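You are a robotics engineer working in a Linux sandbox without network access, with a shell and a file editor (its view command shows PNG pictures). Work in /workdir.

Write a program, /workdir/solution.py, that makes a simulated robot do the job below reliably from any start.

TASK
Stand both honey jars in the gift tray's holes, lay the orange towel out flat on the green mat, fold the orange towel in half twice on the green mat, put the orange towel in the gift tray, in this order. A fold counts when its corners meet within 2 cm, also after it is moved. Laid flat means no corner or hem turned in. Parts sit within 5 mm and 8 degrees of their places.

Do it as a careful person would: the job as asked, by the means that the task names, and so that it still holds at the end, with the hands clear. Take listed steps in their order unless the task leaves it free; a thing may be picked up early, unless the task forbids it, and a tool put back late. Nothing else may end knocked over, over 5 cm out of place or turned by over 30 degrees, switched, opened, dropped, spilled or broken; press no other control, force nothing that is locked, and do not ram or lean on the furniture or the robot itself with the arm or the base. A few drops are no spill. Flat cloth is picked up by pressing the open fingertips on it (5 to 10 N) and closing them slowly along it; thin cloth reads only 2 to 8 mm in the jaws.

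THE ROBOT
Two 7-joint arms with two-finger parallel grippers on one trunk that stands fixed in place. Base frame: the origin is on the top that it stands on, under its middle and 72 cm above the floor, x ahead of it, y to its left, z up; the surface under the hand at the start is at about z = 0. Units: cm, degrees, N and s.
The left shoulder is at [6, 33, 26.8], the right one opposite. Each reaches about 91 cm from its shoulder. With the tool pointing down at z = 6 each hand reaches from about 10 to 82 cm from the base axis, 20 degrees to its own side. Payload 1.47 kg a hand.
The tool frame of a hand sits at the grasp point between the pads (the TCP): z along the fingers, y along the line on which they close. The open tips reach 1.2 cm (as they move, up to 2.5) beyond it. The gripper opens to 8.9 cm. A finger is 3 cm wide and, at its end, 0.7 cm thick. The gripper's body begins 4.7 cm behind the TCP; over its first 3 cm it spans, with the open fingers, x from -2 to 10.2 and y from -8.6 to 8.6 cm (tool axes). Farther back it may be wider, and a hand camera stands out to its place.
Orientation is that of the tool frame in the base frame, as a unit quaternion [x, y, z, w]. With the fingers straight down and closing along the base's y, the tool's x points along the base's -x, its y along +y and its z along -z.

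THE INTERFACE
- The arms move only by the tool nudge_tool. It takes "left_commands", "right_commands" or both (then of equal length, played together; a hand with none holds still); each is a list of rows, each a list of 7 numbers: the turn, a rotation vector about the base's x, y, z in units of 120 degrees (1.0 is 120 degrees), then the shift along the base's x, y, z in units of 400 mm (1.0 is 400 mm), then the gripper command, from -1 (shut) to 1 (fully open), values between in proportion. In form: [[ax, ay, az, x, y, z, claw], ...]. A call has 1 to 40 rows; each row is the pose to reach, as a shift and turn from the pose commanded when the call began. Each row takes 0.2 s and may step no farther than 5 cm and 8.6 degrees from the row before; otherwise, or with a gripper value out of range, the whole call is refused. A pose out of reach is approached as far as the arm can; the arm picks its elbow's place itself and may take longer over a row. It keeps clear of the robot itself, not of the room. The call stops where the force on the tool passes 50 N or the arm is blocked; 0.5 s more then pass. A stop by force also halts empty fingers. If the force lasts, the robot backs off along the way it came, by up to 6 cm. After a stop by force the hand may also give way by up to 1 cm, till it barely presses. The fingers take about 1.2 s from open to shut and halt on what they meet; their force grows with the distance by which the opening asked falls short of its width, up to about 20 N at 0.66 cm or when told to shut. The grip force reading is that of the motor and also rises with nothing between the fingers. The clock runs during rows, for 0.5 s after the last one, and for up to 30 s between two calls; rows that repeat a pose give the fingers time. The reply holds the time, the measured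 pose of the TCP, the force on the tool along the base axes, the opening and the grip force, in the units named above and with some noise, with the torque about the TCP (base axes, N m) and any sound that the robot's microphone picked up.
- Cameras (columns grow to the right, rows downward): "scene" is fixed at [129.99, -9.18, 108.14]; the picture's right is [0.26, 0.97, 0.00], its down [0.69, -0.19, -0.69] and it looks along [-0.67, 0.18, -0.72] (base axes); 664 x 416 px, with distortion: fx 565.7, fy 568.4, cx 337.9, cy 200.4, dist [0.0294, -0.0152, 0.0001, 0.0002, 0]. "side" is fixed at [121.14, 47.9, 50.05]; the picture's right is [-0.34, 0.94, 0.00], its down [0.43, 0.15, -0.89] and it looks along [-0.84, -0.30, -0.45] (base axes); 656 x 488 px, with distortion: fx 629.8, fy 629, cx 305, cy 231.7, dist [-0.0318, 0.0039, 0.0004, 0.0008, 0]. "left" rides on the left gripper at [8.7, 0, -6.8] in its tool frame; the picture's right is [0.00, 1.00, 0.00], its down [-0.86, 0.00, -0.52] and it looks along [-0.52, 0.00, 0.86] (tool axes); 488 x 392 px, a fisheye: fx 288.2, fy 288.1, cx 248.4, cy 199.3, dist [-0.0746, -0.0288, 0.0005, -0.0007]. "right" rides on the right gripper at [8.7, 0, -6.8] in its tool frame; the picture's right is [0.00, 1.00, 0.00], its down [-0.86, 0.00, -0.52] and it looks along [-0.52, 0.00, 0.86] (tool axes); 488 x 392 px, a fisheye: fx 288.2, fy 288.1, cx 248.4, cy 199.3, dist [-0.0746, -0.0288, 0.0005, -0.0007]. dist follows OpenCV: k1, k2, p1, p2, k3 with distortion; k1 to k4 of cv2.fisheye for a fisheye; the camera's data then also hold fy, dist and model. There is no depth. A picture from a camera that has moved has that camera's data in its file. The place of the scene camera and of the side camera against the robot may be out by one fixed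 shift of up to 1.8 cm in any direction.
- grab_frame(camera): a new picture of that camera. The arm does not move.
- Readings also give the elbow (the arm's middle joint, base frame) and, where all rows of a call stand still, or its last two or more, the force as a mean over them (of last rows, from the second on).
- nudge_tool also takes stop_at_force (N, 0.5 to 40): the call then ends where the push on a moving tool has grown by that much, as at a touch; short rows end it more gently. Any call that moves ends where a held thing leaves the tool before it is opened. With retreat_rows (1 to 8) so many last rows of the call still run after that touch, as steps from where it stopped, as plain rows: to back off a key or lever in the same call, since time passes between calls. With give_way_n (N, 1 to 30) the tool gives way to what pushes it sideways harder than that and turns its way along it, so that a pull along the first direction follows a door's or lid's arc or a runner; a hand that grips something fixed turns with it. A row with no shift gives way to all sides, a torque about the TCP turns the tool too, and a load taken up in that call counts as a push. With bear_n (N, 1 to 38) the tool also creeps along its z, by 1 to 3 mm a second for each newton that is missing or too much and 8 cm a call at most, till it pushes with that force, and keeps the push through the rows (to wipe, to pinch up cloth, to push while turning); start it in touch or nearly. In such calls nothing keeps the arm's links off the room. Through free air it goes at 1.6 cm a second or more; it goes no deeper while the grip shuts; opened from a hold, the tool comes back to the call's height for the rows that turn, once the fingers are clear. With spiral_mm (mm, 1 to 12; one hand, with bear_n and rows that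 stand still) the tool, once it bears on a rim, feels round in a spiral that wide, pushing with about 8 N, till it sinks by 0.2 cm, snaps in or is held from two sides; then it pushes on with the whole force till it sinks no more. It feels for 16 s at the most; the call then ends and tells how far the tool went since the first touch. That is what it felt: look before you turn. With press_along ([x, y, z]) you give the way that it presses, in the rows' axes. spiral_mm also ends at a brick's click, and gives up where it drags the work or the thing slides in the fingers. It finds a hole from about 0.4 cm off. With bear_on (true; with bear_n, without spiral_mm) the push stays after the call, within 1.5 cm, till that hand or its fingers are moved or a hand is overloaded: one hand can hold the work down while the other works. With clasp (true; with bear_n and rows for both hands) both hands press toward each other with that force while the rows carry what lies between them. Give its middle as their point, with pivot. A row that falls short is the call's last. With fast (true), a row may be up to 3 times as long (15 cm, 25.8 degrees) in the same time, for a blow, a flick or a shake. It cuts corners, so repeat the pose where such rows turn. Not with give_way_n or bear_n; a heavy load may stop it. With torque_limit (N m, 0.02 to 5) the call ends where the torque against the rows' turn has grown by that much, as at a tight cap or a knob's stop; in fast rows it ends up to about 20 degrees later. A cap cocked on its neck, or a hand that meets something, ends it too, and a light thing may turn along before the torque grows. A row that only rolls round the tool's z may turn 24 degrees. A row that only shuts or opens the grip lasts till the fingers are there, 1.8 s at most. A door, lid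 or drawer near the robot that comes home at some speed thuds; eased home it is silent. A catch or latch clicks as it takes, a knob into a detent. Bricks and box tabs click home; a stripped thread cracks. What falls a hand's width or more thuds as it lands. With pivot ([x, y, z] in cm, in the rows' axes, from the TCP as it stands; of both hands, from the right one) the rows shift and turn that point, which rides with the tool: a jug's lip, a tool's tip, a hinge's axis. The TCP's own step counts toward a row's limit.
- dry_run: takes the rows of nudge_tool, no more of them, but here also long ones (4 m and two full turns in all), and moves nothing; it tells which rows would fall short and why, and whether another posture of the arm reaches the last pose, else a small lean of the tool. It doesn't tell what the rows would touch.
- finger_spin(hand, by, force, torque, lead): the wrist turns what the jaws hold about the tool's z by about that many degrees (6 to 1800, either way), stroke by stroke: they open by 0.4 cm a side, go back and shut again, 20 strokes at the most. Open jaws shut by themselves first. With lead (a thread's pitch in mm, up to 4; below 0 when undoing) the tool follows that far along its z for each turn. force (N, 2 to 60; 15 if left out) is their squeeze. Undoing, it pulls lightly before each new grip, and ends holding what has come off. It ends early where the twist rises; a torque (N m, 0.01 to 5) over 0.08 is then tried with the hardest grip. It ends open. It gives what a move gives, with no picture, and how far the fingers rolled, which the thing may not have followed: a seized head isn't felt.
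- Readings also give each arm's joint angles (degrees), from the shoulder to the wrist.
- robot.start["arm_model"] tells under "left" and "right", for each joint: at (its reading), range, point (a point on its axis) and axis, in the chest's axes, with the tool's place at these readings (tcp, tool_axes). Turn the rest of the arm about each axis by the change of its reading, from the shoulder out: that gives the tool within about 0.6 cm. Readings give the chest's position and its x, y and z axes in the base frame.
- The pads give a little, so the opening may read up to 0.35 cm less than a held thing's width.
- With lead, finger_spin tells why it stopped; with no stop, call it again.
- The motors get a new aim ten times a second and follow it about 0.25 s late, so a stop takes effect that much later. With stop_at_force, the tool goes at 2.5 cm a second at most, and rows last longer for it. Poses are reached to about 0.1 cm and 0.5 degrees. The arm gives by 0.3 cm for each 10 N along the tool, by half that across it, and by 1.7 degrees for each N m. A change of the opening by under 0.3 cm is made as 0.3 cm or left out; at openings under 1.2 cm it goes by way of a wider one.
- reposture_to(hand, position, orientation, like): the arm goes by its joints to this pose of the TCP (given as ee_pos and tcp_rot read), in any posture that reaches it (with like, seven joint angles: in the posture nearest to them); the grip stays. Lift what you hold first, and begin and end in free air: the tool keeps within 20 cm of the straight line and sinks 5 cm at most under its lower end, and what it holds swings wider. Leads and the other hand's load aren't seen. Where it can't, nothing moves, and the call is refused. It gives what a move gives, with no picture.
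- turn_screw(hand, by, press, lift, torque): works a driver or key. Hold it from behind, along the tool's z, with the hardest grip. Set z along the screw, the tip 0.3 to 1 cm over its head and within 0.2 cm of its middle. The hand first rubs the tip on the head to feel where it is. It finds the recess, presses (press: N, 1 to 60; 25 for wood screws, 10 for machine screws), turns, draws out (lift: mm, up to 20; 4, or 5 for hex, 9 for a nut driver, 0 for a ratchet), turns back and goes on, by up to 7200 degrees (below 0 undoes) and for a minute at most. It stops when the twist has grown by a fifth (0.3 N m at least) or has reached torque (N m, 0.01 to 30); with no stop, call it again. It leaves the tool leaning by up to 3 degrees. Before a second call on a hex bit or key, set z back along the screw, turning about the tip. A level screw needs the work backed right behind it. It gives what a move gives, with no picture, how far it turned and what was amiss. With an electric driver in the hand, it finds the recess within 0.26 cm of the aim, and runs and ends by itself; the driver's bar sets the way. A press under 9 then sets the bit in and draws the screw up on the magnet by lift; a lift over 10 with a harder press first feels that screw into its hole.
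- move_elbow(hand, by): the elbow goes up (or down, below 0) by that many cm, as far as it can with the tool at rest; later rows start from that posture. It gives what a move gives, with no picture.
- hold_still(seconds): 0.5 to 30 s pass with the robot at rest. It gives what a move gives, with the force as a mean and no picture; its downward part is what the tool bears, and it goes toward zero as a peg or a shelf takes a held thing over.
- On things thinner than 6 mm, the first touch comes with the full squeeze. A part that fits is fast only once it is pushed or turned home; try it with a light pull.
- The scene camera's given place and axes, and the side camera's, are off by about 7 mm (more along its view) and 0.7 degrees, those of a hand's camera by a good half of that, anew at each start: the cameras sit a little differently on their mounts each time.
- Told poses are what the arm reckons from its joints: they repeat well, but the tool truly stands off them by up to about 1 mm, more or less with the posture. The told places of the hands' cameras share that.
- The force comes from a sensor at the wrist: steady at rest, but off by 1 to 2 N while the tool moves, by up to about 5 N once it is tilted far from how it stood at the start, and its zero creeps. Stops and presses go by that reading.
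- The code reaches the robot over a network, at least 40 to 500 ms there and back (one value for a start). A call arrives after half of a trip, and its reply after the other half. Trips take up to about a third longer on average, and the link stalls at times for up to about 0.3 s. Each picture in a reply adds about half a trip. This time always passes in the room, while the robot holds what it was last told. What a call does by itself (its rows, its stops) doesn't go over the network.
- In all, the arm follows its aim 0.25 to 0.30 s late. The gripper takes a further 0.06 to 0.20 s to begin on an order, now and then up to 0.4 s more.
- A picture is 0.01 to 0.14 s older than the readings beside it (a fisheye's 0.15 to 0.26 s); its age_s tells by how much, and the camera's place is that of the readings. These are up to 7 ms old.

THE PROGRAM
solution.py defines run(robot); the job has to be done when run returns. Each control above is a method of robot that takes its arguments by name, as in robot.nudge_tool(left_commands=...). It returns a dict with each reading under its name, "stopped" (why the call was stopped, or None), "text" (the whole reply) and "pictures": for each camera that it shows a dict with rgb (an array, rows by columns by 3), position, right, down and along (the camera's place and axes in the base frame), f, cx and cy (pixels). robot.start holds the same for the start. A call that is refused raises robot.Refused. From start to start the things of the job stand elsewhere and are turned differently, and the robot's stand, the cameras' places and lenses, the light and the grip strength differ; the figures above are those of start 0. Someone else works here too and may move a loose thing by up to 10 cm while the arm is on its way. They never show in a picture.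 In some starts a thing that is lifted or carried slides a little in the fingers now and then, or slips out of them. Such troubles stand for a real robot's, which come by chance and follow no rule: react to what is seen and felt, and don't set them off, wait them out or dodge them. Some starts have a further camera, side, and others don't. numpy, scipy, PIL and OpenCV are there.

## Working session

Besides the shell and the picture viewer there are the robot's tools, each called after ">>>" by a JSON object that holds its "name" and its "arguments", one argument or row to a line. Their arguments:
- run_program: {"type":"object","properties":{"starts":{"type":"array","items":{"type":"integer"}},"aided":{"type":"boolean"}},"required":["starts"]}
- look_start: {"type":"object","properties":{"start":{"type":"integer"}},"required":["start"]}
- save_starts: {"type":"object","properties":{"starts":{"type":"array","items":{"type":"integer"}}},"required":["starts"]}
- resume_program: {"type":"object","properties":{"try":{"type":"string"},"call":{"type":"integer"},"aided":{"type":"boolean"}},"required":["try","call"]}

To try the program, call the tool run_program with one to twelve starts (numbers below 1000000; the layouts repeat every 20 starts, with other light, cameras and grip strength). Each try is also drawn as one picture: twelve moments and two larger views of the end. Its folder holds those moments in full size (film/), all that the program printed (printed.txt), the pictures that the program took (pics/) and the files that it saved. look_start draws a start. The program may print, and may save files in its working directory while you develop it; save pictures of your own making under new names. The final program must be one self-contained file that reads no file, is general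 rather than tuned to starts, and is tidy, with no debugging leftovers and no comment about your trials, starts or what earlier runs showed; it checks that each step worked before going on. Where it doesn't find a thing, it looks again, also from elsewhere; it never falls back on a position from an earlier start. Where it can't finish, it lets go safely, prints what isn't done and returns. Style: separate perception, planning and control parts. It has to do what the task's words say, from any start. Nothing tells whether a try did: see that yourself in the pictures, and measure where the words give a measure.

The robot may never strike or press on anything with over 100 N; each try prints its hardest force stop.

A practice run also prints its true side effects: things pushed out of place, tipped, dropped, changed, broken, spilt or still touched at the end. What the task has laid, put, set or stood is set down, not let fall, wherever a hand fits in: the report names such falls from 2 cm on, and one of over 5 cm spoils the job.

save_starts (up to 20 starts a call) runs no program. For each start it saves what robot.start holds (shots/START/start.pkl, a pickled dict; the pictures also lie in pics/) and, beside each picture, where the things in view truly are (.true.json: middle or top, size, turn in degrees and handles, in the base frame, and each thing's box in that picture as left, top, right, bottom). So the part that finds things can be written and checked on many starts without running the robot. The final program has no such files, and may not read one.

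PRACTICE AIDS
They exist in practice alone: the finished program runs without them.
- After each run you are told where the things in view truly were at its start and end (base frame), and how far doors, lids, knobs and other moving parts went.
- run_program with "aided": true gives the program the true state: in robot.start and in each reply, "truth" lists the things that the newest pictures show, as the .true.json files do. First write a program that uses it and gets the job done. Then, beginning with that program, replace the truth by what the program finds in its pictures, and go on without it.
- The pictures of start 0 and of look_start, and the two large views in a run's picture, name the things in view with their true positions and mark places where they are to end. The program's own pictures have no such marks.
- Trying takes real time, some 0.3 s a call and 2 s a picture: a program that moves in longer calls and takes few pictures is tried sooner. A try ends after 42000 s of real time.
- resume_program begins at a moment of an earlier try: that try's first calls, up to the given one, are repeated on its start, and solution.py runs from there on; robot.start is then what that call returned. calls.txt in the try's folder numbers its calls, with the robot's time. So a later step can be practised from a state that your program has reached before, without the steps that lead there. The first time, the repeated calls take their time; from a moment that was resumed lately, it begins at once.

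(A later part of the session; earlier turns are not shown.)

```bash
cd /workdir && cat dev/y2.py dev/y2lib.py dev/q.py dev/build.sh dev/l.sh
```

```text
# ---- resume harness: each queue entry is a python snippet
def TC(): return np.array(tw()['own_corners'])
def spread4(C): return max(np.linalg.norm(a-b) for a in C for b in C)
def say(*a): log('>',*a)
def show(tag):
    C=TC(); A=CUR['A']; say(tag,str(C.tolist()).replace(' ',''),'max %.1f'%spread4(C),'top',tw()['top_z'],'w %.2f %.2f'%(A.width('left'),A.width('right')))
def tips_at(xy,h,yaw,lean,gap=0.):
    p=pose(xy,h,yaw,lean,gap); p[:3]-=orientation(p).apply([0,0,2.5]); return raised(p,.7*np.sin(np.radians(np.linalg.norm(lean))))
def two(xy,span,h,yaw,lean=(0,0),line=-90.,gap=0.):
    yaws=yaw if isinstance(yaw,tuple) else (yaw,yaw)
    return {hand:tips_at(np.array(xy)+s*heading(line)*span/2,h,w,lean,gap) for hand,s,w in zip(HANDS,(-1,1),yaws)}
exec(open('/workdir/dev/y2lib.py').read())
def _run(robot):
    Q=json.load(open('/workdir/dev/queue.json')); P=Q.pop(0); json.dump(Q,open('/workdir/dev/queue.json','w'))
    H=globals()['H']=Hands(robot); say(P); H.call('hold_still',seconds=.5)
    try: exec(P,globals())
    except Setback as e: say('!!',e)
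def ridge(gaps,force=5.,rise=0.,offset=0.,inset=1.3,pics=0,rows=3,shut=0.,yawl=0.,lift=True):
    C0=TC(); y=C0[:,1].mean()+offset; x=C0[:,0].mean()
    H.reach_down({'left':fingertips('left',(x+inset,y),0.,yawl,gaps[0]),'right':fingertips('right',(x+21.7-inset,y),0.,180.,gaps[0])})
    def note(g):
        d=(TC()-C0)[:,1]; F=[H.readings[h+'_wrist_force'][2] for h in HANDS]
        say('g%.1f top %.1f %.1f bot %.1f %.1f w %.2f %.2f F %.0f %.0f'%(g,-d[3],d[2],-d[0],d[1],H.width('left'),H.width('right'),*F))
        if pics: H.snapshot('left')
    for a,b in zip(gaps[:1]+gaps,gaps):
        H.follow({h:[changed(H.aim[h],gap=g) for g in np.linspace(a,b,rows+1)[1:]] for h in HANDS},bear_n=force)
        if pics or b==gaps[-1]: note(b)
    H.follow({h:[changed(raised(H.aim[h],rise),gap=shut)]*2 for h in HANDS})
    H.move({h:[raised(H.aim[h],.3)] for h in HANDS}); note(0)
    if lift:
        H.move({h:[raised(H.aim[h],17.)]*4 for h in HANDS},step=2.5); z=H.tips('left')[2]-TC()[:,2]
        say('hang top %.1f %.1f bot %.1f %.1f w %.2f %.2f'%(z[3],z[2],z[0],z[1],H.width('left'),H.width('right')))
        if pics: H.snapshot('left')
BR=60.
def comb(way=((2.5,17,45),(2.5,9,45),(-12,9,45),(-21,1,35)),y=2.5,pic=True,extra=0.,gap=3.):
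    span=H.span()+extra; mid=(H.tips('left')+H.tips('right'))/2; yaws=[H.aim[h][3] for h in HANDS]
    H.carry(in_turn(*[two(mid[:2]+k*(np.array([BR+way[0][0],y])-mid[:2]),span,way[0][1],tuple(w-90*k for w in yaws),line=-90*k) for k in np.linspace(0,1,6)[1:]]))
    H.carry(in_turn(*[two((BR+x,y),span,h,tuple(w-90 for w in yaws),(r,0)) for x,h,r in way]),step=2.); show('laid')
    H.let_go(HANDS,gap); show('F2')
    if pic: side()
def side(d=(-9,7),h=9.):
    """oblique close view of the open corner"""
    C=TC()[:,:2].mean(0)
    H.picture('left',watching(C+[7.5,11.],15.,90.,-8.),right=parked('right'))
    H.picture('left',watching(C+[7.5,-10.],24.,180.,20.))
TRAY=np.array([42.5,48.])
def side():
    C=TC()[:,:2].mean(0); H.picture('left',watching(C+[-4,-10.],24.,180.,20.),right=parked('right'))
def turnflat():
    C=TC()[:,:2].mean(0); a=np.array([*(C-[7.8,10.9]),180.]); b=np.array([TRAY[0],TRAY[1]-29.,90.])
    st=lambda k,z:{h:fingertips(h,Rectangle((a+k*(b-a))[:2],(a+k*(b-a))[2],0).place(1.,s),z,225.-90*k+0) for h,s in (('left',-7.),('right',7.))}
    H.reach_down(st(0,0.))
    H.follow(in_turn(dict(H.aim),*[st(k,.3) for k in np.linspace(0,1,10)[1:]]),step=1.,bear_n=3.)
    H.move({h:[raised(H.aim[h],6.)] for h in HANDS}); show('flat')
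    H.picture('left',watching(b[:2]+[4,0],24.,180.,20.),right=parked('right'))
def seeded(gaps,up=3.,force=8.,offset=-.3,inset=1.3,pics=1,rows=3,yawl=0.,rgap=5.,back=0.,lift=True,down=None):
    C0=TC(); y=C0[:,1].mean()+offset; x=C0[:,0].mean()
    L=fingertips('left',(x+inset,y),0.,yawl,gaps[0]); R=fingertips('right',(x+21.7-1.3,y),0.,180.,rgap)
    H.reach_down({'left':raised(L,1.5),'right':R})
    def note(g):
        d=(TC()-C0)[:,1]
        say('g%.1f top %.1f %.1f bot %.1f %.1f dx %.1f w %.2f %.2f'%(g,-d[3],d[2],-d[0],d[1],(TC()-C0)[:,0].mean(),H.width('left'),H.width('right')))
        if pics: H.snapshot('left')
    H.follow({'right':[changed(H.aim['right'],gap=g) for g in np.linspace(rgap,1.3,6)]},bear_n=force)
    H.set_gap(['right'],0.); R=H.aim['right']
    H.move({'right':[changed(R,shift=(-back,0,up))]+([] if down is None else [raised(R,down)])},step=1.5)
    H.move({'left':[raised(L,.45)]},step=1.)
    for a,b in zip(gaps[:1]+gaps,gaps):
        H.follow({'left':[changed(H.aim['left'],gap=g) for g in np.linspace(a,b,rows+1)[1:]]},bear_n=force)
        if pics or b==gaps[-1]: note(b)
    H.set_gap(['left'],0.); note(0)
    if lift:
        H.move({'left':[raised(H.aim['left'],17.)]*4,'right':[raised(R,17.)]*4},step=2.5); z=H.tips('left')[2]-TC()[:,2]
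        say('hang top %.1f %.1f bot %.1f %.1f w %.2f %.2f'%(z[3],z[2],z[0],z[1],H.width('left'),H.width('right')))
        if pics: H.snapshot('left')
def stats(cases,by=1.7):
    C0=TC(); y0=C0[:,1].mean()-.35; x=C0[:,0].mean(); ims=[]
    ks=[0,-4,4,-2,2,-5,1,-3,3,-1]*2
    for k,(g,F,off,inset,tilt,dx) in zip(ks,cases):
        C=TC()[:,:2]; u=unit(C[0]+C[3]-C[1]-C[2]); L=fingertips('left',C.mean(0)-normal(u)*inset+u*(1.75*k+off-.3),0.,bearing(u)-90,g,(tilt,0.))
        if ims: H.move({'left':[raised(L,2.),raised(L,.45)]})
        else: H.reach_down({'left':L})
        H.follow({'left':[H.aim['left']]+[changed(H.aim['left'],gap=g-by*s,shift=(dx*s,0,0)) for s in (.25,.5,.75,1)]},bear_n=F,press_along=[0,0,-1])
        im=H.snapshot('left')['rgb'][170:280,178:318,::-1]; im=cv2.resize(im,None,fx=1.6,fy=1.6,interpolation=cv2.INTER_CUBIC)
        im=np.uint8(255*(im/255.)**.65); cv2.putText(im,'k%d g%g F%g i%g t%g'%(k,g,F,inset,tilt),(2,14),0,.42,(0,0,0),1); ims.append(im)
        H.follow({'left':[changed(H.aim['left'],gap=g-by+(by+.3)*s,shift=(-dx*s,0,0)) for s in (.33,.66,1)]},bear_n=min(F,6),press_along=[0,0,-1])
        H.move({'left':[raised(H.aim['left'],2.)]})
    show('end'); ims+=[0*ims[0]]*(-len(ims)%5)
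    cv2.imwrite('stats.png',np.vstack([np.hstack(ims[i:i+5]) for i in range(0,len(ims),5)]))
def sloped(gaps,angle=40.,force=8.,offset=-.3,inset=.4,rin=.7,slack=.3,pics=1,yawl=0.,rgap=4.2,lift=True):
    C0=TC(); y=C0[:,1].mean()+offset; x=C0[:,0].mean()
    L=fingertips('left',(x+inset,y),0.,yawl,gaps[0]); R=fingertips('right',(x+21.7-rin,y),0.,180.,rgap)
    H.reach_down({'left':L,'right':R})
    def note(g):
        d=(TC()-C0)[:,1]
        say('g%.1f top %.1f %.1f bot %.1f %.1f dx %.1f w %.2f %.2f'%(g,-d[3],d[2],-d[0],d[1],(TC()-C0)[:,0].mean(),H.width('left'),H.width('right')),H.readings['right_wrist_force'])
        if pics: H.snapshot('left')
    H.follow({'left':[H.aim['left']]*6,'right':[changed(H.aim['right'],gap=g) for g in np.linspace(rgap,1.3,6)]},bear_n=force)
    H.set_gap(['right'],0.); R=H.aim['right']; r=21.7-inset-rin-3
    arc=[changed(R,shift=(-r+(r-slack)*np.cos(a),0,(r-slack)*np.sin(a))) for a in np.radians(np.linspace(0,angle,4)[1:])]
    H.move({'right':arc},step=2.); note(gaps[0])
    for a,b in zip(gaps,gaps[1:]):
        H.follow({'left':[changed(H.aim['left'],gap=g) for g in np.linspace(a,b,4)[1:]]},bear_n=force)
        if pics or b==gaps[-1]: note(b)
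    H.set_gap(['left'],0.); note(0)
    if lift:
        H.move({'left':[raised(H.aim['left'],17.)]*4,'right':[raised(R,17.)]*4},step=2.5); z=H.tips('left')[2]-TC()[:,2]
        say('hang top %.1f %.1f bot %.1f %.1f w %.2f %.2f'%(z[3],z[2],z[0],z[1],H.width('left'),H.width('right')))
        if pics: H.snapshot('left')
def staged(stages,rise=.3,offset=-.3,inset=1.2,rin=1.4,pics=1,yawl=0.,lift=True):
    C0=TC(); y=C0[:,1].mean()+offset; x=C0[:,0].mean()
    P=lambda g,z:{'left':fingertips('left',(x+inset,y),z,yawl,g),'right':fingertips('right',(x+21.7-rin,y),z,180.,g)}
    def note(g):
        d=(TC()-C0)[:,1]
        say('g%.1f top %.1f %.1f bot %.1f %.1f w %.2f %.2f'%(g,-d[3],d[2],-d[0],d[1],H.width('left'),H.width('right')),'y %.2f %.2f z %.2f'%(H.at('left')[1]-y,H.at('right')[1]-y,H.at('left')[2]))
        if pics: H.snapshot('left')
    for n,(a,b,F) in enumerate(stages):
        if n: H.move(in_turn({h:raised(H.aim[h],.8) for h in HANDS},P(a,1.),P(a,1.),P(a,.45)))
        else: H.reach_down(P(a,0.))
        H.follow({h:[changed(H.aim[h],gap=g) for g in np.linspace(a,b,2+int((a-b)/.6))] for h in HANDS},bear_n=F); note(b)
    H.move({h:[raised(H.aim[h],rise)] for h in HANDS})
    H.set_gap(HANDS,0.); note(0)
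    if lift:
        H.move({h:[raised(H.aim[h],17.)]*4 for h in HANDS},step=2.5); z=H.tips('left')[2]-TC()[:,2]
        say('hang top %.1f %.1f bot %.1f %.1f w %.2f %.2f'%(z[3],z[2],z[0],z[1],H.width('left'),H.width('right')))
        if pics: H.snapshot('left')
def turnflat(pic=False):
    C=TC()[:,:2].mean(0); a=np.array([*(C-[7.8,10.9]),180.]); b=np.array([TRAY[0],TRAY[1]-29.,90.])
    st=lambda k,z:{h:fingertips(h,Rectangle((a+k*(b-a))[:2],(a+k*(b-a))[2],0).place(1.,s),z,270.-90*k) for h,s in (('left',-8.),('right',8.))}
    H.reach_down(st(0,0.))
    H.follow(in_turn(dict(H.aim),*[st(k,.3) for k in np.linspace(0,1,10)[1:]]),step=1.5,bear_n=3.)
    H.move({h:[raised(H.aim[h],6.)] for h in HANDS}); show('flat')
    H.move({'right':[changed(H.aim['right'],shift=(0,-15,5))]})
def rel(tag):
    C=TC(); d=C-C[3]; say(tag,'x',d[[2,1,0],0],'y',d[[2,1,0],1],'z',d[[2,1,0],2],'max %.1f'%spread4(C),'at',C[3],'top',tw()['top_z'],'w %.2f'%H.width('left'))
def on_finger(y,z,roll,gap,yaw=180.):
    """the inner (minus y) finger's inner edge at y,z; roll>0 raises the outer finger"""
    p=pose((TRAY[0],y),z,yaw,(0,roll),gap); L=np.interp(gap,[4,5,6,7,8],[2.5,2.4,2.25,2.,1.65])
    p[:3]-=orientation(p).apply([0,0,L])-gap/2*np.array([0,np.cos(np.radians(roll)),np.sin(np.radians(roll))]); return p
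WAY=((-9,5,25),(-3,9,35),(3,10,45),(8,8,45),(13,5,40),(16,1.8,25))
def scoop(steps,way=WAY,force=4.,spine=None,pics=1):
    """steps: (inner finger's distance from the spine as it lay, roll, gap)"""
    s=spine or TC()[2,1]+15.6; d,r,g=steps[0]
    H.reach_down({'left':on_finger(s-d,.5,r,g)})
    for d,r,g in steps:
        H.follow({'left':[H.aim['left'],(H.aim['left']+on_finger(s-d,.5,r,g))/2,on_finger(s-d,.5,r,g)]},turn=4.,bear_n=force,press_along=[0,0,-1])
        if pics: H.snapshot('left')
    H.follow({'left':[changed(raised(H.aim['left'],.2),gap=0.)]*2}); rel('shut')
    if pics: H.snapshot('left')
    carry_in(way,pics)
def carry_in(way,pics=1):
    for n,(y,h,roll) in enumerate(way):
        H.carry({'left':[tips_at((TRAY[0],TRAY[1]-10.6+y),h,180.,(0,-roll))]},step=2.)
        if n in(1,len(way)-1): rel('way')
        if n==1 and pics: H.snapshot('left')
    H.let_go(['left'],3.); rel('PACK')
    H.picture('left',watching(TRAY,25.,180.,25.))
import sys,json; json.dump(sys.argv[1:],open('/workdir/dev/queue.json','w'))
#!/bin/bash
# usage: build.sh [dev files...]
cd /workdir; cat src/[a-e]_*.py "$@" > solution.py; python3 -m pyflakes solution.py 2>/dev/null; python3 -c "import solution"
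#!/bin/bash
# l.sh N [pattern]: experiment lines of the last N tries
cd /workdir; for d in $(ls -dtr runs/* | tail -n $1); do grep -E "^ *[0-9.]+ +(>|stop:)|Error" $d/log.txt | grep -E "${2:-.}" | sed -E 's/^ *[0-9.]+ +>? ?//' | cut -c1-220; done
```

```bash
cd /workdir && cat src/a_head.py src/b_perception.py
```

```text
"""Stand the honey jars in the gift tray, spread the towel on the mat, fold it twice and put it in the tray.

Lengths are in cm, angles in degrees, forces in N, all in the robot's base frame.
"""
from contextlib import suppress
from dataclasses import dataclass

import cv2
import numpy as np
from scipy.optimize import least_squares
from scipy.spatial.transform import Rotation

cv2.setNumThreads(1)

HANDS = ('left', 'right')
SHOULDER = {'left': np.array([6., 33.]), 'right': np.array([6., -33.])}
FEET, FOOT_RADIUS = (*SHOULDER.values(), np.zeros(2)), 6.3
CAMERA_IN_TOOL = (8.7, 0., -6.8)
FULL_GAP = 8.9

JAR_RADIUS, JAR_HEIGHT, LID_RADIUS = 2.6, 7.6, 2.52
JAR_GRIP, JAR_GAP = 6.3, 7.
TRAY_SIZE, TRAY_RIM, TRAY_FLOOR = np.array([36., 21.8]), 3.6, .5
HOLES, HOLE_RADIUS, HOLE_RIM = ((-14.2, -7.), (-14.2, 7.)), 2.78, 2.5
COMPARTMENT = (3.5, 0.)
TOWEL_LENGTH, TOWEL_WIDTH = 43., 31.5
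ONE_LAYER = .125
FOLDS = [dict(gaps=(4., 4.), inset=1.2, offset=0., gathered=1.3, rise=0., force=7., spare=6., roll=30., least=ONE_LAYER),
         dict(gaps=(7.8, 7.8), inset=1.3, offset=0., gathered=2., rise=.4, force=5., spare=6., roll=30., least=.3)]
PACK = dict(gap=7.8, inset=3., gathered=3., rise=.3, force=5., roll=15., start=6.5)


class Setback(Exception):
    """A step did not come out as planned."""


def unit(v):
    return np.asarray(v, float) / max(np.linalg.norm(v), 1e-9)


def heading(angle):
    return np.array([np.cos(np.radians(angle)), np.sin(np.radians(angle))])


def bearing(v):
    return float(np.degrees(np.arctan2(v[1], v[0])))


def normal(v):
    return np.array([-v[1], v[0]])


def nearest_turn(angle, wanted, period=180.):
    """The angle, changed by whole periods, that comes closest to the wanted one."""
    return angle + period * round((wanted - angle) / period)


# --------------------------------------------------------------- perception

@dataclass
class Rectangle:
    middle: np.ndarray
    turn: float
    size: np.ndarray

    def axes(self):
        return np.array([heading(self.turn), heading(self.turn + 90)])

    def local(self, xy):
        return (xy - self.middle) @ self.axes().T

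    def place(self, x, y):
        return self.middle + np.array([x, y]) @ self.axes()

    def outside(self, xy):
        """How far points lie beyond the nearest side; below zero inside."""
        return (np.abs(self.local(xy)) - self.size / 2).max(-1)

    def corners(self):
        return np.array([self.place(*(self.size / 2 * s)) for s in ((-1, -1), (1, -1), (1, 1), (-1, 1))])

    @staticmethod
    def around(points):
        middle, size, turn = cv2.minAreaRect(np.float32(points))
        upright = nearest_turn(turn, 0., 90.)
        return Rectangle(np.array(middle), upright, np.array(size[::-1] if round((upright - turn) / 90) % 2 else size))


class View:
    """A picture of a hand's fisheye camera, taken with open fingers; mount corrects the camera's told place."""

    def __init__(self, picture, mount=np.zeros(6)):
        self.picture = picture
        told = np.array([picture['right'], picture['down'], picture['along']], float)
        self.origin = np.array(picture['position'], float) + mount[:3] @ told
        self.axes = Rotation.from_rotvec(mount[3:], degrees=True).as_matrix() @ told
        self.focus = np.array([picture['f'], picture['fy']])
        self.centre = np.array([picture['cx'], picture['cy']])

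    def bend(self, angle):
        return angle * np.polyval([*self.picture['dist'][3::-1], 1.], angle ** 2)

    def pixels(self, points):
        d = (points - self.origin) @ self.axes.T
        off = np.linalg.norm(d[..., :2], axis=-1, keepdims=True) + 1e-9
        return self.centre + self.focus * d[..., :2] / off * self.bend(np.minimum(np.arctan2(off, d[..., 2:]), 1.2))

    def on_level(self, pixels, z=0.):
        d = (pixels - self.centre) / self.focus
        off = np.linalg.norm(d, axis=-1, keepdims=True) + 1e-9
        angles = np.linspace(0, 1.2, 240)
        rays = np.concatenate([d / off * np.tan(np.interp(off, self.bend(angles), angles)), np.ones_like(off)], -1)
        rays = rays @ self.axes
        return self.origin[:2] + rays[..., :2] * (z - self.origin[2]) / np.minimum(rays[..., 2:], -1e-3)

    def shows(self, pixels):
        """Whether the pixels lie in the picture and clear of the hand's own fingers and body."""
        across, down = np.moveaxis(pixels - self.centre, -1, 0)
        framed = ((pixels > 2) & (pixels < np.array(self.picture['rgb'].shape[1::-1]) - 3)).all(-1)
        return framed & (np.hypot(across, down) < 245) & (down < 142) & ((down < 36) | (np.abs(across) < 72))


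class Plan:
    """A view redrawn as seen from straight above, true to scale for what lies at the height z."""

    def __init__(self, view, middle, reach, z=0., cell=.15):
        steps = np.arange(-reach, reach, cell)
        self.cell, self.z, self.first = cell, z, np.asarray(middle) - reach
        self.xy = np.stack(np.meshgrid(steps, steps), -1) + middle
        pixels = view.pixels(np.dstack([self.xy, np.full(self.xy.shape[:2], z)]))
        self.seen = view.shows(pixels)
        self.rgb = cv2.remap(np.float32(view.picture['rgb']), np.float32(pixels), None, cv2.INTER_LINEAR)

    def disc(self, width):
        return cv2.getStructuringElement(cv2.MORPH_ELLIPSE, (int(width / self.cell) | 1,) * 2)

    def morph(self, mask, how, width):
        return cv2.morphologyEx(np.uint8(mask), how, self.disc(width)) > 0

    def blur(self, image, width):
        return cv2.GaussianBlur(np.float32(image), (0, 0), width / self.cell)

    def outline(self, mask):
        return self.first + self.cell * largest_outline(mask)


def largest_outline(mask):
    outlines = cv2.findContours(np.uint8(mask), cv2.RETR_EXTERNAL, cv2.CHAIN_APPROX_NONE)[0]
    return max(outlines, key=cv2.contourArea)[:, 0].astype(float) if outlines else np.zeros((0, 2))


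def is_green(rgb):
    red, green, blue = np.moveaxis(np.float32(rgb), -1, 0)
    return (green > 1.24 * red + 3) & (green > 1.02 * blue + 2)


def warmth(rgb):
    """Near 0 for white and grey, about 0.25 for pale wood, over 0.5 for orange and gold."""
    return (rgb[..., 0] - rgb[..., 2]) / (rgb[..., 0] + rgb[..., 2] + 10.)


def is_orange(rgb):
    return (warmth(rgb) > .38) & (rgb[..., 0] > 1.25 * rgb[..., 1])


def snap_to_edge(rgb, pixels):
    """Moves pixels near an edge of the mat's green to the steepest place of that edge."""
    red = cv2.GaussianBlur(np.float32(rgb[..., 0]), (0, 0), .9)
    slope = np.dstack([cv2.Sobel(red, cv2.CV_32F, 1, 0), cv2.Sobel(red, cv2.CV_32F, 0, 1)])
    offsets = np.linspace(-2.5, 2.5, 11)
    for _ in range(2):
        across = cv2.remap(slope, np.float32(pixels[None]), None, cv2.INTER_LINEAR)[0]
        across /= np.linalg.norm(across, axis=1, keepdims=True) + 1e-6
        samples = cv2.remap(slope, np.float32(pixels + offsets[:, None, None] * across), None, cv2.INTER_LINEAR)
        weight = np.maximum((samples * across).sum(-1), 0) ** 3 + 1e-6
        pixels = pixels + (offsets @ weight / weight.sum(0))[:, None] * across
    return pixels


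def mat_edge(view):
    """Pixels on the outline of the green area."""
    pixels = largest_outline(is_green(cv2.GaussianBlur(view.picture['rgb'], (0, 0), .8)))[::4]
    pixels = pixels[view.shows(pixels)]
    return snap_to_edge(view.picture['rgb'], pixels) if len(pixels) else pixels


def mat_points(view):
    return view.on_level(mat_edge(view))


def rough_mat(view):
    points = mat_points(view)
    return Rectangle.around(points) if len(points) > 60 else None


def fit_mat(pictures, mat):
    """Fits the mat's sides and the cameras' mounts to one another; pictures is a list of (hand, picture)."""
    edges = [mat_edge(View(picture)) for _, picture in pictures]

    def unpack(p):
        return Rectangle(p[:2], p[2], p[3:5]), dict(zip(HANDS, p[5:].reshape(2, 6)))

    def misfit(p):
        sides, mounts = unpack(p)
        return [sides.outside(View(picture, mounts[hand]).on_level(edge))
                for (hand, picture), edge in zip(pictures, edges)]

    p = np.r_[mat.middle, mat.turn, mat.size, np.zeros(12)]
    for slack in (3., 1., .4, .25):
        near = np.abs(np.concatenate(misfit(p))) < slack
        p = least_squares(lambda q: np.r_[np.concatenate(misfit(q))[near], .3 * q[5:]], p,
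                          loss='soft_l1', f_scale=slack / 4, max_nfev=12).x
    return unpack(p)


def find_brink(view, mat):
    """The x at which the table ends, beyond the mat."""
    first = mat.middle[0] + mat.size[0] / 2 + .7
    plan = Plan(view, (first + 6., mat.middle[1]), 6., cell=.1)
    steps = np.linalg.norm(np.diff(np.median(plan.blur(plan.rgb, .2), axis=0), axis=0), axis=1)
    return first + plan.cell * (steps.argmax() + .5)


def edge_directions(plan):
    """For each cell twice the direction of its edge, as a complex number of size 1 where the edge is clear."""
    shades = np.log(plan.blur(plan.rgb, plan.cell) + 8)
    slope = cv2.Sobel(shades, cv2.CV_32F, 1, 0) + 1j * cv2.Sobel(shades, cv2.CV_32F, 0, 1)
    edges = (slope ** 2).sum(-1)
    return edges / (np.abs(edges) + .05) * plan.seen


def ring(radius, middle=(0., 0.)):
    """A drawing of a circle: its points and their normals as complex numbers."""
    spokes = np.exp(2j * np.pi * np.arange(0, 1, .01 / radius))
    return complex(*middle) + radius * spokes, spokes


def frame(size):
    corners = Rectangle(np.zeros(2), 0., size).corners() @ [1, 1j]
    sides = [np.linspace(a, b, int(8 * abs(b - a))) for a, b in zip(corners, np.roll(corners, -1))]
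    return np.concatenate(sides), np.concatenate([np.full(len(s), 1j * np.exp(1j * np.angle(s[1] - s[0]))) for s in sides])


def match(plan, edges, points, normals):
    """How well a drawing fits the edges at each cell, from -1 to 1."""
    half = int(np.abs(np.r_[points.real, points.imag]).max() / plan.cell) + 4
    stencil = np.zeros((2 * half + 1,) * 2, complex)
    cells = np.int32(np.round([points.imag / plan.cell, points.real / plan.cell])) + half
    np.add.at(stencil, tuple(cells), normals ** 2 / len(points))
    return sum(cv2.filter2D(np.float32(part(edges)), -1, plan.blur(part(stencil), .9 * plan.cell),
                            borderType=cv2.BORDER_CONSTANT) for part in (np.real, np.imag))


def circles(plan, radius, least):
    """Middles of round edges of that radius, the clearest first."""
    score = match(plan, edge_directions(plan), *ring(radius))
    peaks = np.argwhere((score > least) & (score >= cv2.dilate(score, plan.disc(4 * radius))))
    found = []
    for row, column in sorted(peaks, key=lambda peak: -score[tuple(peak)]):
        top = np.s_[max(row - 3, 0):row + 4, max(column - 3, 0):column + 4]
        weight = np.maximum(score[top] - .85 * score[row, column], 0)
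        found.append(np.tensordot(weight, plan.xy[top], 2) / weight.sum())
    return found


def find_tray(view):
    """The tray by its rim and its holes, which lie at its own minus x end; None if it isn't seen well."""
    plan = Plan(view, view.origin[:2], 45., TRAY_RIM - .3, .35)
    edges = edge_directions(plan)
    parts = [frame(TRAY_SIZE)] + [ring(HOLE_RADIUS, hole) for hole in HOLES]
    points, normals = (np.concatenate(part) for part in zip(*parts))

    def best_at(turn):
        spin = np.exp(1j * np.radians(turn))
        score = match(plan, edges, points * spin, normals * spin)
        return score.max(), turn, plan.xy[np.unravel_index(score.argmax(), score.shape)]

    rough = max((best_at(turn) for turn in range(-180, 180, 4)), key=lambda fit: fit[0])[1]
    score, turn, middle = max((best_at(rough + k / 2) for k in range(-5, 6)), key=lambda fit: fit[0])
    tray = Rectangle(middle, turn, TRAY_SIZE)
    wooden = np.mean(warmth(plan.rgb[plan.seen & (tray.outside(plan.xy) < 0)]) > .03) > .7
    return tray if score > .5 and wooden else None


def find_hole(view, near):
    found = circles(Plan(view, near, 5., HOLE_RIM, .1), HOLE_RADIUS, .3)
    return next((hole for hole in found if np.linalg.norm(hole - near) < 1.2), None)


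def find_lids(view, near, reach, z=JAR_HEIGHT):
    """Middles of golden lids at the height z."""
    plan = Plan(view, near, reach, z, .1 if reach < 16 else .15)
    lids = []
    for middle in circles(plan, LID_RADIUS, .6):
        red, green, blue = plan.rgb[np.linalg.norm(plan.xy - middle, axis=-1) < .8 * LID_RADIUS].mean(0)
        if green > 1.08 * blue and 1.4 * green > red > .85 * green:
            lids.append(middle)
    return lids


def find_heap(view, mat, tray):
    """The place where orange stripes lie thickest on the table, or None."""
    plan = Plan(view, view.origin[:2], 45., 2., .25)
    warm = warmth(plan.blur(plan.rgb, .2))
    pale_or_green = (warm < .22) & (plan.rgb.max(-1) > 45) & plan.seen
    table = plan.morph(plan.morph(pale_or_green, cv2.MORPH_OPEN, .8), cv2.MORPH_CLOSE, 5.)
    stripes = is_orange(plan.rgb) & table & plan.seen & (tray.outside(plan.xy) > 2.5) & (mat.outside(plan.xy) < 30)
    density = plan.blur(stripes, 3.)
    return plan.xy[np.unravel_index(density.argmax(), density.shape)] if density.max() > .08 else None


def clear_of_robot(xy):
    return np.min([np.linalg.norm(xy - foot, axis=-1) for foot in FEET], axis=0) - FOOT_RADIUS


def stripe_bearing(view, xy):
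    """The bearing of the towel's stripes round that place, from -90 to 90; they run along its long hems."""
    return np.degrees(np.angle(-edge_directions(Plan(view, xy, 3.5, 1.)).sum())) / 2


class Silhouette:
    """The outline of the towel on and beside the mat; edge is the part of it that shows against the green."""

    def __init__(self, view, mat, brink, z=.3):
        plan = Plan(view, mat.middle, 32., z)
        rgb = plan.blur(plan.rgb, .12)
        clear = plan.seen & (clear_of_robot(plan.xy) > .5)
        field = clear & (mat.outside(plan.xy) < -.5)
        beside = clear & ~field & (plan.xy < [brink - .5, mat.middle[1] + 20.]).all(-1) & (plan.xy[..., 0] > 15.)
        cloth = plan.morph(field & ~is_green(rgb), cv2.MORPH_OPEN, .7)
        cloth &= plan.morph(plan.morph(cloth, cv2.MORPH_OPEN, 1.7), cv2.MORPH_DILATE, 3.5)
        stripes = plan.morph(beside & is_orange(rgb), cv2.MORPH_OPEN, .4)
        cloth |= beside & plan.morph(cloth | stripes, cv2.MORPH_CLOSE, 8.)
        cells = largest_outline(cloth).astype(int)
        self.outline = plan.first + plan.cell * cells
        self.inside = plan.xy[cloth]
        self.edge = self.outline[plan.morph(field, cv2.MORPH_ERODE, .5)[cells[:, 1], cells[:, 0]]]
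        if len(self.edge) < 80:
            raise Setback('the towel is not on the mat')
        pixels = view.pixels(np.c_[self.edge, np.full(len(self.edge), z)])
        self.edge = view.on_level(snap_to_edge(view.picture['rgb'], pixels), z)

    def tip(self, direction):
        """The point that sticks out farthest in that direction, and the way from it into the cloth."""
        tip = self.outline[np.argmax(self.outline @ direction)]
        return tip, unit(self.inside[np.linalg.norm(self.inside - tip, axis=1) < 4.5].mean(0) - tip)

    def rectangle(self, size):
        """The rectangle of about that size that fits the edge best."""
        rough = Rectangle.around(self.outline)

        def misfit(p):
            return np.r_[Rectangle(p[:2], p[2], p[3:]).outside(self.edge), .7 * (p[3:] - size)]

        p = least_squares(misfit, np.r_[rough.middle, rough.turn, rough.size], loss='soft_l1', f_scale=.2).x
        return Rectangle(p[:2], p[2], p[3:])

    def flaw(self, sheet):
        """How far the towel's edge and corners stray from the rectangle at most."""
        corners = sheet.corners()[clear_of_robot(sheet.corners()) > .9]
        missing = [np.linalg.norm(self.outline - corner, axis=1).min() for corner in corners]
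        return max([np.abs(sheet.outside(self.edge)).max(), *missing])
```

```bash
cd /workdir && cat src/c_planning.py src/d_control.py
```

```text
# ----------------------------------------------------------------- planning

def pose(xy, z, yaw=180., lean=(0., 0.), gap=0.):
    """A hand's pose. At yaw 180 its camera is on the far side; lean is where and how far the fingers point."""
    return np.array([xy[0], xy[1], z, yaw, lean[0], lean[1], gap], float)


def changed(old, xy=None, z=None, yaw=None, lean=None, gap=None, shift=(0., 0., 0.)):
    new = old.copy()
    for part, value in ((slice(0, 2), xy), (2, z), (3, yaw), (slice(4, 6), lean), (6, gap)):
        if value is not None:
            new[part] = value
    new[:3] += shift
    return new


def raised(old, by):
    return changed(old, shift=(0., 0., by))


def orientation(p):
    lean = Rotation.from_rotvec([p[5], -p[4], 0], degrees=True)
    return lean * Rotation.from_euler('z', p[3], degrees=True) * Rotation.from_quat([0, 1, 0, 0])


def nearest_hand(xy):
    return min(HANDS, key=lambda hand: np.linalg.norm(xy - SHOULDER[hand]))


def easy_yaw(hand, xy):
    """The yaw at which the wrist is in the middle of its range."""
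    return bearing(xy - SHOULDER[hand]) + 180.


def lean_to_reach(hand, xy):
    """Close to its shoulder a hand has to point its fingers toward it."""
    inward = SHOULDER[hand] - xy
    return unit(inward) * np.interp(np.linalg.norm(inward), [11., 14., 19.5], [36., 22., 0.])


def fingertips(hand, xy, height=0., yaw=180., gap=0., lean=(0., 0.)):
    """The pose that has the fingertips at that height over xy."""
    p = pose(xy, height, yaw, lean + lean_to_reach(hand, np.asarray(xy)), gap)
    length = np.interp(gap, [4., 5., 6., 7., 8., FULL_GAP], [2.5, 2.4, 2.25, 2., 1.65, 1.2])
    p[:3] -= orientation(p).apply([0, 0, length])
    return raised(p, 1.2 * np.sin(np.radians(np.linalg.norm(p[4:6]))))


def watching(xy, height, yaw=180., pitch=13.):
    """The pose that has the camera at that height over xy; at a pitch of 31 it looks straight down."""
    p = pose(xy, height, yaw, -pitch * heading(yaw), FULL_GAP)
    p[:3] -= orientation(p).apply(CAMERA_IN_TOOL)
    return p


def parked(hand):
    return pose(SHOULDER[hand] * [1, 1.55] + [25, 0], 28., gap=FULL_GAP)


def way_round(hand, start, goal, height, parts=5):
    """Up to the height, in an arc round the shoulder, and down to the goal."""
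    def polar(p):
        out = p[:2] - SHOULDER[hand]
        lean = complex(*p[4:6]) / complex(*heading(p[3]))
        return np.array([np.linalg.norm(out), bearing(out), max(p[2], height), p[3], lean.real, lean.imag])

    way = [changed(start, z=max(start[2], height))]
    for radius, azimuth, z, yaw, ahead, aside in np.linspace(polar(start), polar(goal), parts + 1)[1:]:
        lean = ahead * heading(yaw) + aside * heading(yaw + 90)
        way.append(pose(SHOULDER[hand] + radius * heading(azimuth), z, yaw, lean, goal[6]))
    return way + [goal]


def clearance(grip, jar):
    """The room between the gripper at that pose and a jar that stands at that place."""
    wall = [[*(jar + JAR_RADIUS * heading(angle)), z] for angle in range(0, 360, 20) for z in (4., 6., 8.1)]
    wall = orientation(grip).inv().apply(wall - grip[:3])
    boxes = (([-1.5, -4.6, 0.], [1.5, 4.6, 2.5]), ([-1.5, -6., -2.], [1.5, 6., 0.]),
             ([-2., -8.6, -4.7], [2., 8.6, -2.]), ([-2., -8.6, -12.], [12., 8.6, -4.7]))
    return min(np.linalg.norm(wall - np.clip(wall, low, high), axis=1).min() for low, high in boxes)


def jar_grips(hand, jar, hole, others):
    """Pairs of poses, for taking the jar and for setting it in the hole, that keep it upright; the best first."""
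    def choices(place, z, pitch):
        needed = lean_to_reach(hand, place)
        for off in range(-90, 91, 15):
            yaw = easy_yaw(hand, place) + off
            grip = pose(place, z, yaw, pitch * heading(yaw), JAR_GAP)
            room = min([clearance(grip, other) for other in others] + [2.])
            if room > .4 and grip[4:6] @ unit(needed) >= np.linalg.norm(needed) - 2:
                yield abs(off) / 30 - 2 * room, grip

    pairs = [(pitch / 5 + cost + more, take, put) for pitch in (0., 12., 20., 26., 32.)
             for cost, take in choices(jar, JAR_GRIP, pitch)
             for more, put in choices(hole, JAR_GRIP + TRAY_FLOOR, pitch)]
    return [pair[1:] for pair in sorted(pairs, key=lambda pair: pair[0])]


def distance_to_way(way, xy):
    points = np.concatenate([np.linspace(a[:2], b[:2], 8) for a, b in zip(way, way[1:])])
    return np.linalg.norm(points - xy, axis=1).min()


def both_hands(middle, span, height, line=-90., yaw=180., lean=(0., 0.), gap=0.):
    """Poses for both hands, span apart; line is the bearing from the left fingertips to the right ones."""
    half = heading(line) * span / 2
    return {hand: fingertips(hand, middle + side * half, height, yaw, gap, lean) for hand, side in zip(HANDS, (-1, 1))}


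def in_turn(*stations):
    """Joins poses for several hands into a way for each."""
    return {hand: [station[hand] for station in stations] for hand in stations[0]}


def tip_grip(hand, tip, inward, gap):
    """The pose for pinching a corner that lies alone."""
    at = tip + (gap / 2 + .2) * inward
    return fingertips(hand, at, 0., nearest_turn(bearing(inward) + 90., (easy_yaw(hand, at) + 180) / 2), gap)


def laying_down(start, end, hanging, roll=0., drag=0.):
    """Places, heights and leans that trail hanging cloth from start toward end.

    The way sinks at 45 degrees. Length to spare, or at least the drag, is used up as the cloth touches down.
    """
    length, along, drop = np.linalg.norm(end - start), unit(end - start), hanging + 1.2
    spare = max(length - drop, drag)
    for part in np.linspace(0, 1, 9):
        done = min(part * drop + spare * np.interp(part, [0, .25, 1], [0, .6, 1]), length)
        yield start + along * done, hanging + 2. - part * drop, -along * roll * part ** 1.5


def spreading_place(mat):
    """Where the towel is to lie flat: on the mat, as far from the robot's feet as that allows."""
    far = min(mat.middle[0] + mat.size[0] / 2 - 1., 56.5)
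    near = max(far - TOWEL_WIDTH, SHOULDER['left'][0] + FOOT_RADIUS)
    side = mat.middle[1] - mat.size[1] / 2 + (1.8 if near > 18 else 0.)
    return Rectangle(np.array([near + TOWEL_WIDTH / 2, side + TOWEL_LENGTH / 2]), 0.,
                     np.array([TOWEL_WIDTH, TOWEL_LENGTH]))


# ------------------------------------------------------------------ control

class Arms:
    """Moves the two hands along straight lines between poses and keeps the newest readings."""

    def __init__(self, robot):
        self.robot = robot
        self.readings = dict(robot.start)
        self.aim = {}
        for hand in HANDS:
            self.aim[hand] = pose((0, 0), 0, gap=FULL_GAP)
            self.adopt_measured(hand)

    def at(self, hand):
        return np.array(self.readings[hand + '_ee_pos'], float)

    def turned(self, hand):
        return Rotation.from_quat(self.readings[hand + '_tcp_rot'])

    def tips(self, hand):
        return self.at(hand) + self.turned(hand).apply([0, 0, 2.5])

    def span(self):
        return np.linalg.norm(self.tips('left') - self.tips('right'))

    def width(self, hand):
        return self.readings[hand + '_grip_width']

    def call(self, control, **arguments):
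        try:
            reply = getattr(self.robot, control)(**arguments)
        except self.robot.Refused as refusal:
            raise Setback(f'{control} was refused: {refusal}')
        self.readings.update(reply)
        return reply

    def adopt_measured(self, hand):
        fingers = self.turned(hand).apply([0, 0, 1])
        lean = unit(fingers[:2]) * np.degrees(np.arccos(np.clip(-fingers[2], -1, 1)))
        upright = Rotation.from_rotvec([-lean[1], lean[0], 0], degrees=True) * self.turned(hand)
        yaw = nearest_turn(bearing(upright.apply([-1, 0, 0])), self.aim[hand][3], 360.)
        self.aim[hand] = pose(self.at(hand), self.at(hand)[2], yaw, lean, self.aim[hand][6])

    def commands(self, paths):
        rows = {}
        for hand, poses in paths.items():
            back = self.turned(hand).inv()
            rows[hand + '_commands'] = [
                [*((orientation(p) * back).as_rotvec(degrees=True) / 120).tolist(),
                 *((p[:3] - self.at(hand)) / 40).tolist(),
                 float(np.clip(2 * p[6] / FULL_GAP - 1, -1, 1))] for p in poses]
        return rows

    def interpolate(self, ways, step, turn):
        """Cuts the ways, lists of poses of equal length for each hand, into rows that keep in step."""
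        paths = {hand: [] for hand in ways}
        last = {hand: changed(self.aim[hand], xy=self.at(hand)[:2], z=self.at(hand)[2]) for hand in ways}
        for stops in zip(*ways.values()):
            stops = dict(zip(ways, stops))
            legs = [stops[hand] - last[hand] for hand in ways]
            count = int(np.ceil(max(max(np.linalg.norm(d[:3]) / step, (abs(d[3]) + np.linalg.norm(d[4:6])) / turn, 1)
                                    for d in legs)))
            for hand, d in zip(ways, legs):
                paths[hand] += [last[hand] + d * k / count for k in range(1, count + 1)]
            last = stops
        return paths

    def follow(self, ways, step=4.5, turn=7., **options):
        """Moves through the ways and returns why the move was stopped, or None."""
        paths = self.interpolate(ways, step, turn)
        count = len(next(iter(paths.values())))
        for first in range(0, count, 40):
            part = {hand: poses[first:first + 40] for hand, poses in paths.items()}
            stopped = self.call('nudge_tool', **self.commands(part), **options)['stopped']
            for hand, poses in part.items():
                self.aim[hand] = poses[-1].copy()
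            if stopped or 'bear_n' in options or any(self.is_off(hand) for hand in part):
                for hand in part:
                    self.adopt_measured(hand)
                return stopped or (None if 'bear_n' in options else 'fell short')
        return None

    def is_off(self, hand):
        twist = (orientation(self.aim[hand]) * self.turned(hand).inv()).magnitude()
        return np.linalg.norm(self.aim[hand][:3] - self.at(hand)) > 1.5 or np.degrees(twist) > 3

    def can_follow(self, ways):
        return 'fall short' not in self.robot.dry_run(**self.commands(self.interpolate(ways, 60., 60.)))['text']

    def reposture(self, hand, goal):
        """Goes to the pose with the elbow straight up and the wrist in the middle of its range."""
        azimuth = bearing(goal[:2] - SHOULDER[hand])
        like = [-azimuth, -15., 0., 110., 0., 75., goal[3] - azimuth - 180.]
        self.call('reposture_to', hand=hand, position=goal[:3].tolist(),
                  orientation=orientation(goal).as_quat().tolist(), like=like)
        self.aim[hand] = changed(goal, gap=self.aim[hand][6])


class Hands(Arms):
    """What the hands can do with jars and cloth. A skill that doesn't work raises Setback."""

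    def move(self, ways, **options):
        stopped = self.follow(ways, **options)
        if stopped:
            raise Setback(stopped)

    def travel(self, goals, height=16.):
        """Takes empty hands to their goals over everything that stands on the table."""
        for _ in range(3):
            stopped = self.follow({hand: way_round(hand, self.aim[hand], goal, height) + [goal]
                                   for hand, goal in goals.items()})
            if not stopped:
                return
            for hand in goals:
                self.unwind(hand)
        raise Setback(stopped)

    def unwind(self, hand):
        """Brings an empty hand out of an awkward posture."""
        out = self.at(hand)[:2] - SHOULDER[hand]
        xy = SHOULDER[hand] + unit(out) * np.clip(np.linalg.norm(out), 28., 50.)
        self.follow({hand: [changed(raised(self.aim[hand], 6.), lean=lean_to_reach(hand, self.at(hand)[:2]))]})
        self.follow({hand: [changed(self.aim[hand], xy=xy, z=24., lean=(0., 0.))]})
        if self.at(hand)[2] > 18.:
            with suppress(Setback):
                self.reposture(hand, pose(xy, 28., easy_yaw(hand, xy)))

    def picture(self, hand, goal, **others):
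        self.travel({hand: goal, **others})
        return self.snapshot(hand)

    def snapshot(self, hand):
        return self.call('grab_frame', camera=hand)['pictures'][hand]

    def set_gap(self, hands, gap):
        self.follow({hand: [changed(self.aim[hand], gap=gap)] * 2 for hand in hands})

    def lower(self, hand, goal, force):
        """Goes to the goal unless the hand touches something first, and tells whether it did."""
        return self.follow({hand: [goal]}, step=.5, stop_at_force=force) is not None

    def let_go(self, hands, gap=4.):
        self.set_gap(hands, gap)
        up = {hand: [raised(self.aim[hand], 6.)] for hand in hands}
        if self.follow(up):
            self.follow(up)

    def take_jar(self, hand, grip):
        self.move({hand: [changed(grip, z=JAR_HEIGHT + 4.)]})
        if self.lower(hand, grip, 5.):
            raise Setback('the fingers met something beside the jar')
        self.set_gap([hand], 0.)
        if abs(self.width(hand) - 2 * JAR_RADIUS) > .5:
            raise Setback('the jar is not in the fingers')

    def seat_jar(self, hand, seated):
        """Lowers the held jar into a hole, feeling for it if the jar lands on the rim."""
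        self.lower(hand, raised(seated, -.6), 4.)
        if 1. < self.at(hand)[2] - seated[2] < 2.3:
            self.follow({hand: [self.aim[hand]] * 3}, bear_n=8., spiral_mm=5., press_along=[0, 0, -1])
        if self.at(hand)[2] > seated[2] + 1.:
            raise Setback('the jar did not go into the hole')

    def pinch(self, grips, gathered=1.3, rise=0., least=ONE_LAYER, force=7.):
        """Presses the open fingertips on the cloth, gathers a ridge between them and shuts on it."""
        self.reach_down(grips)
        self.gather(grips, gathered, rise, least, force)

    def reach_down(self, poses):
        self.travel({hand: raised(p, 5.) for hand, p in poses.items()}, 12.)
        self.move({hand: [raised(p, .45)] for hand, p in poses.items()}, step=2.)

    def gather(self, hands, gathered, rise=0., least=ONE_LAYER, force=7.):
        self.follow({hand: [changed(self.aim[hand], gap=gap) for gap in np.linspace(self.aim[hand][6], gathered, 6)]
                     for hand in hands}, bear_n=force)
        self.follow({hand: [changed(raised(self.aim[hand], rise), gap=0.)] * 2 for hand in hands})
        self.move({hand: [raised(self.aim[hand], 2.)] * 2 for hand in hands}, step=1.)
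        self.check_held(hands, least)

    def drag(self, starts, ends):
        """Bears on flat cloth with shut fingers and takes it along."""
        self.reach_down(starts)
        self.follow({hand: [self.aim[hand], raised(end, .3)] for hand, end in ends.items()}, step=.6, bear_n=4.)
        self.move({hand: [raised(self.aim[hand], 6.)] for hand in ends})

    def check_held(self, hands, least=ONE_LAYER):
        if any(self.width(hand) < least for hand in hands):
            raise Setback('the towel is not in the fingers')

    def put_back(self, hands):
        self.follow({hand: [changed(self.aim[hand], z=3.1)] for hand in hands}, step=1., stop_at_force=4.)
        self.let_go(hands)

    def carry(self, ways, step=3.):
        self.move(ways, step=step)
        self.check_held(ways)

    def stretch(self, middle, height, widest):
        """Draws the hands apart till the cloth between them is taut, and returns their distance."""
        if not self.follow(in_turn(both_hands(middle, widest, height)), step=.5, stop_at_force=2.5):
            raise Setback('the towel did not come taut')
        self.check_held(HANDS)
        return self.span() - .5
```

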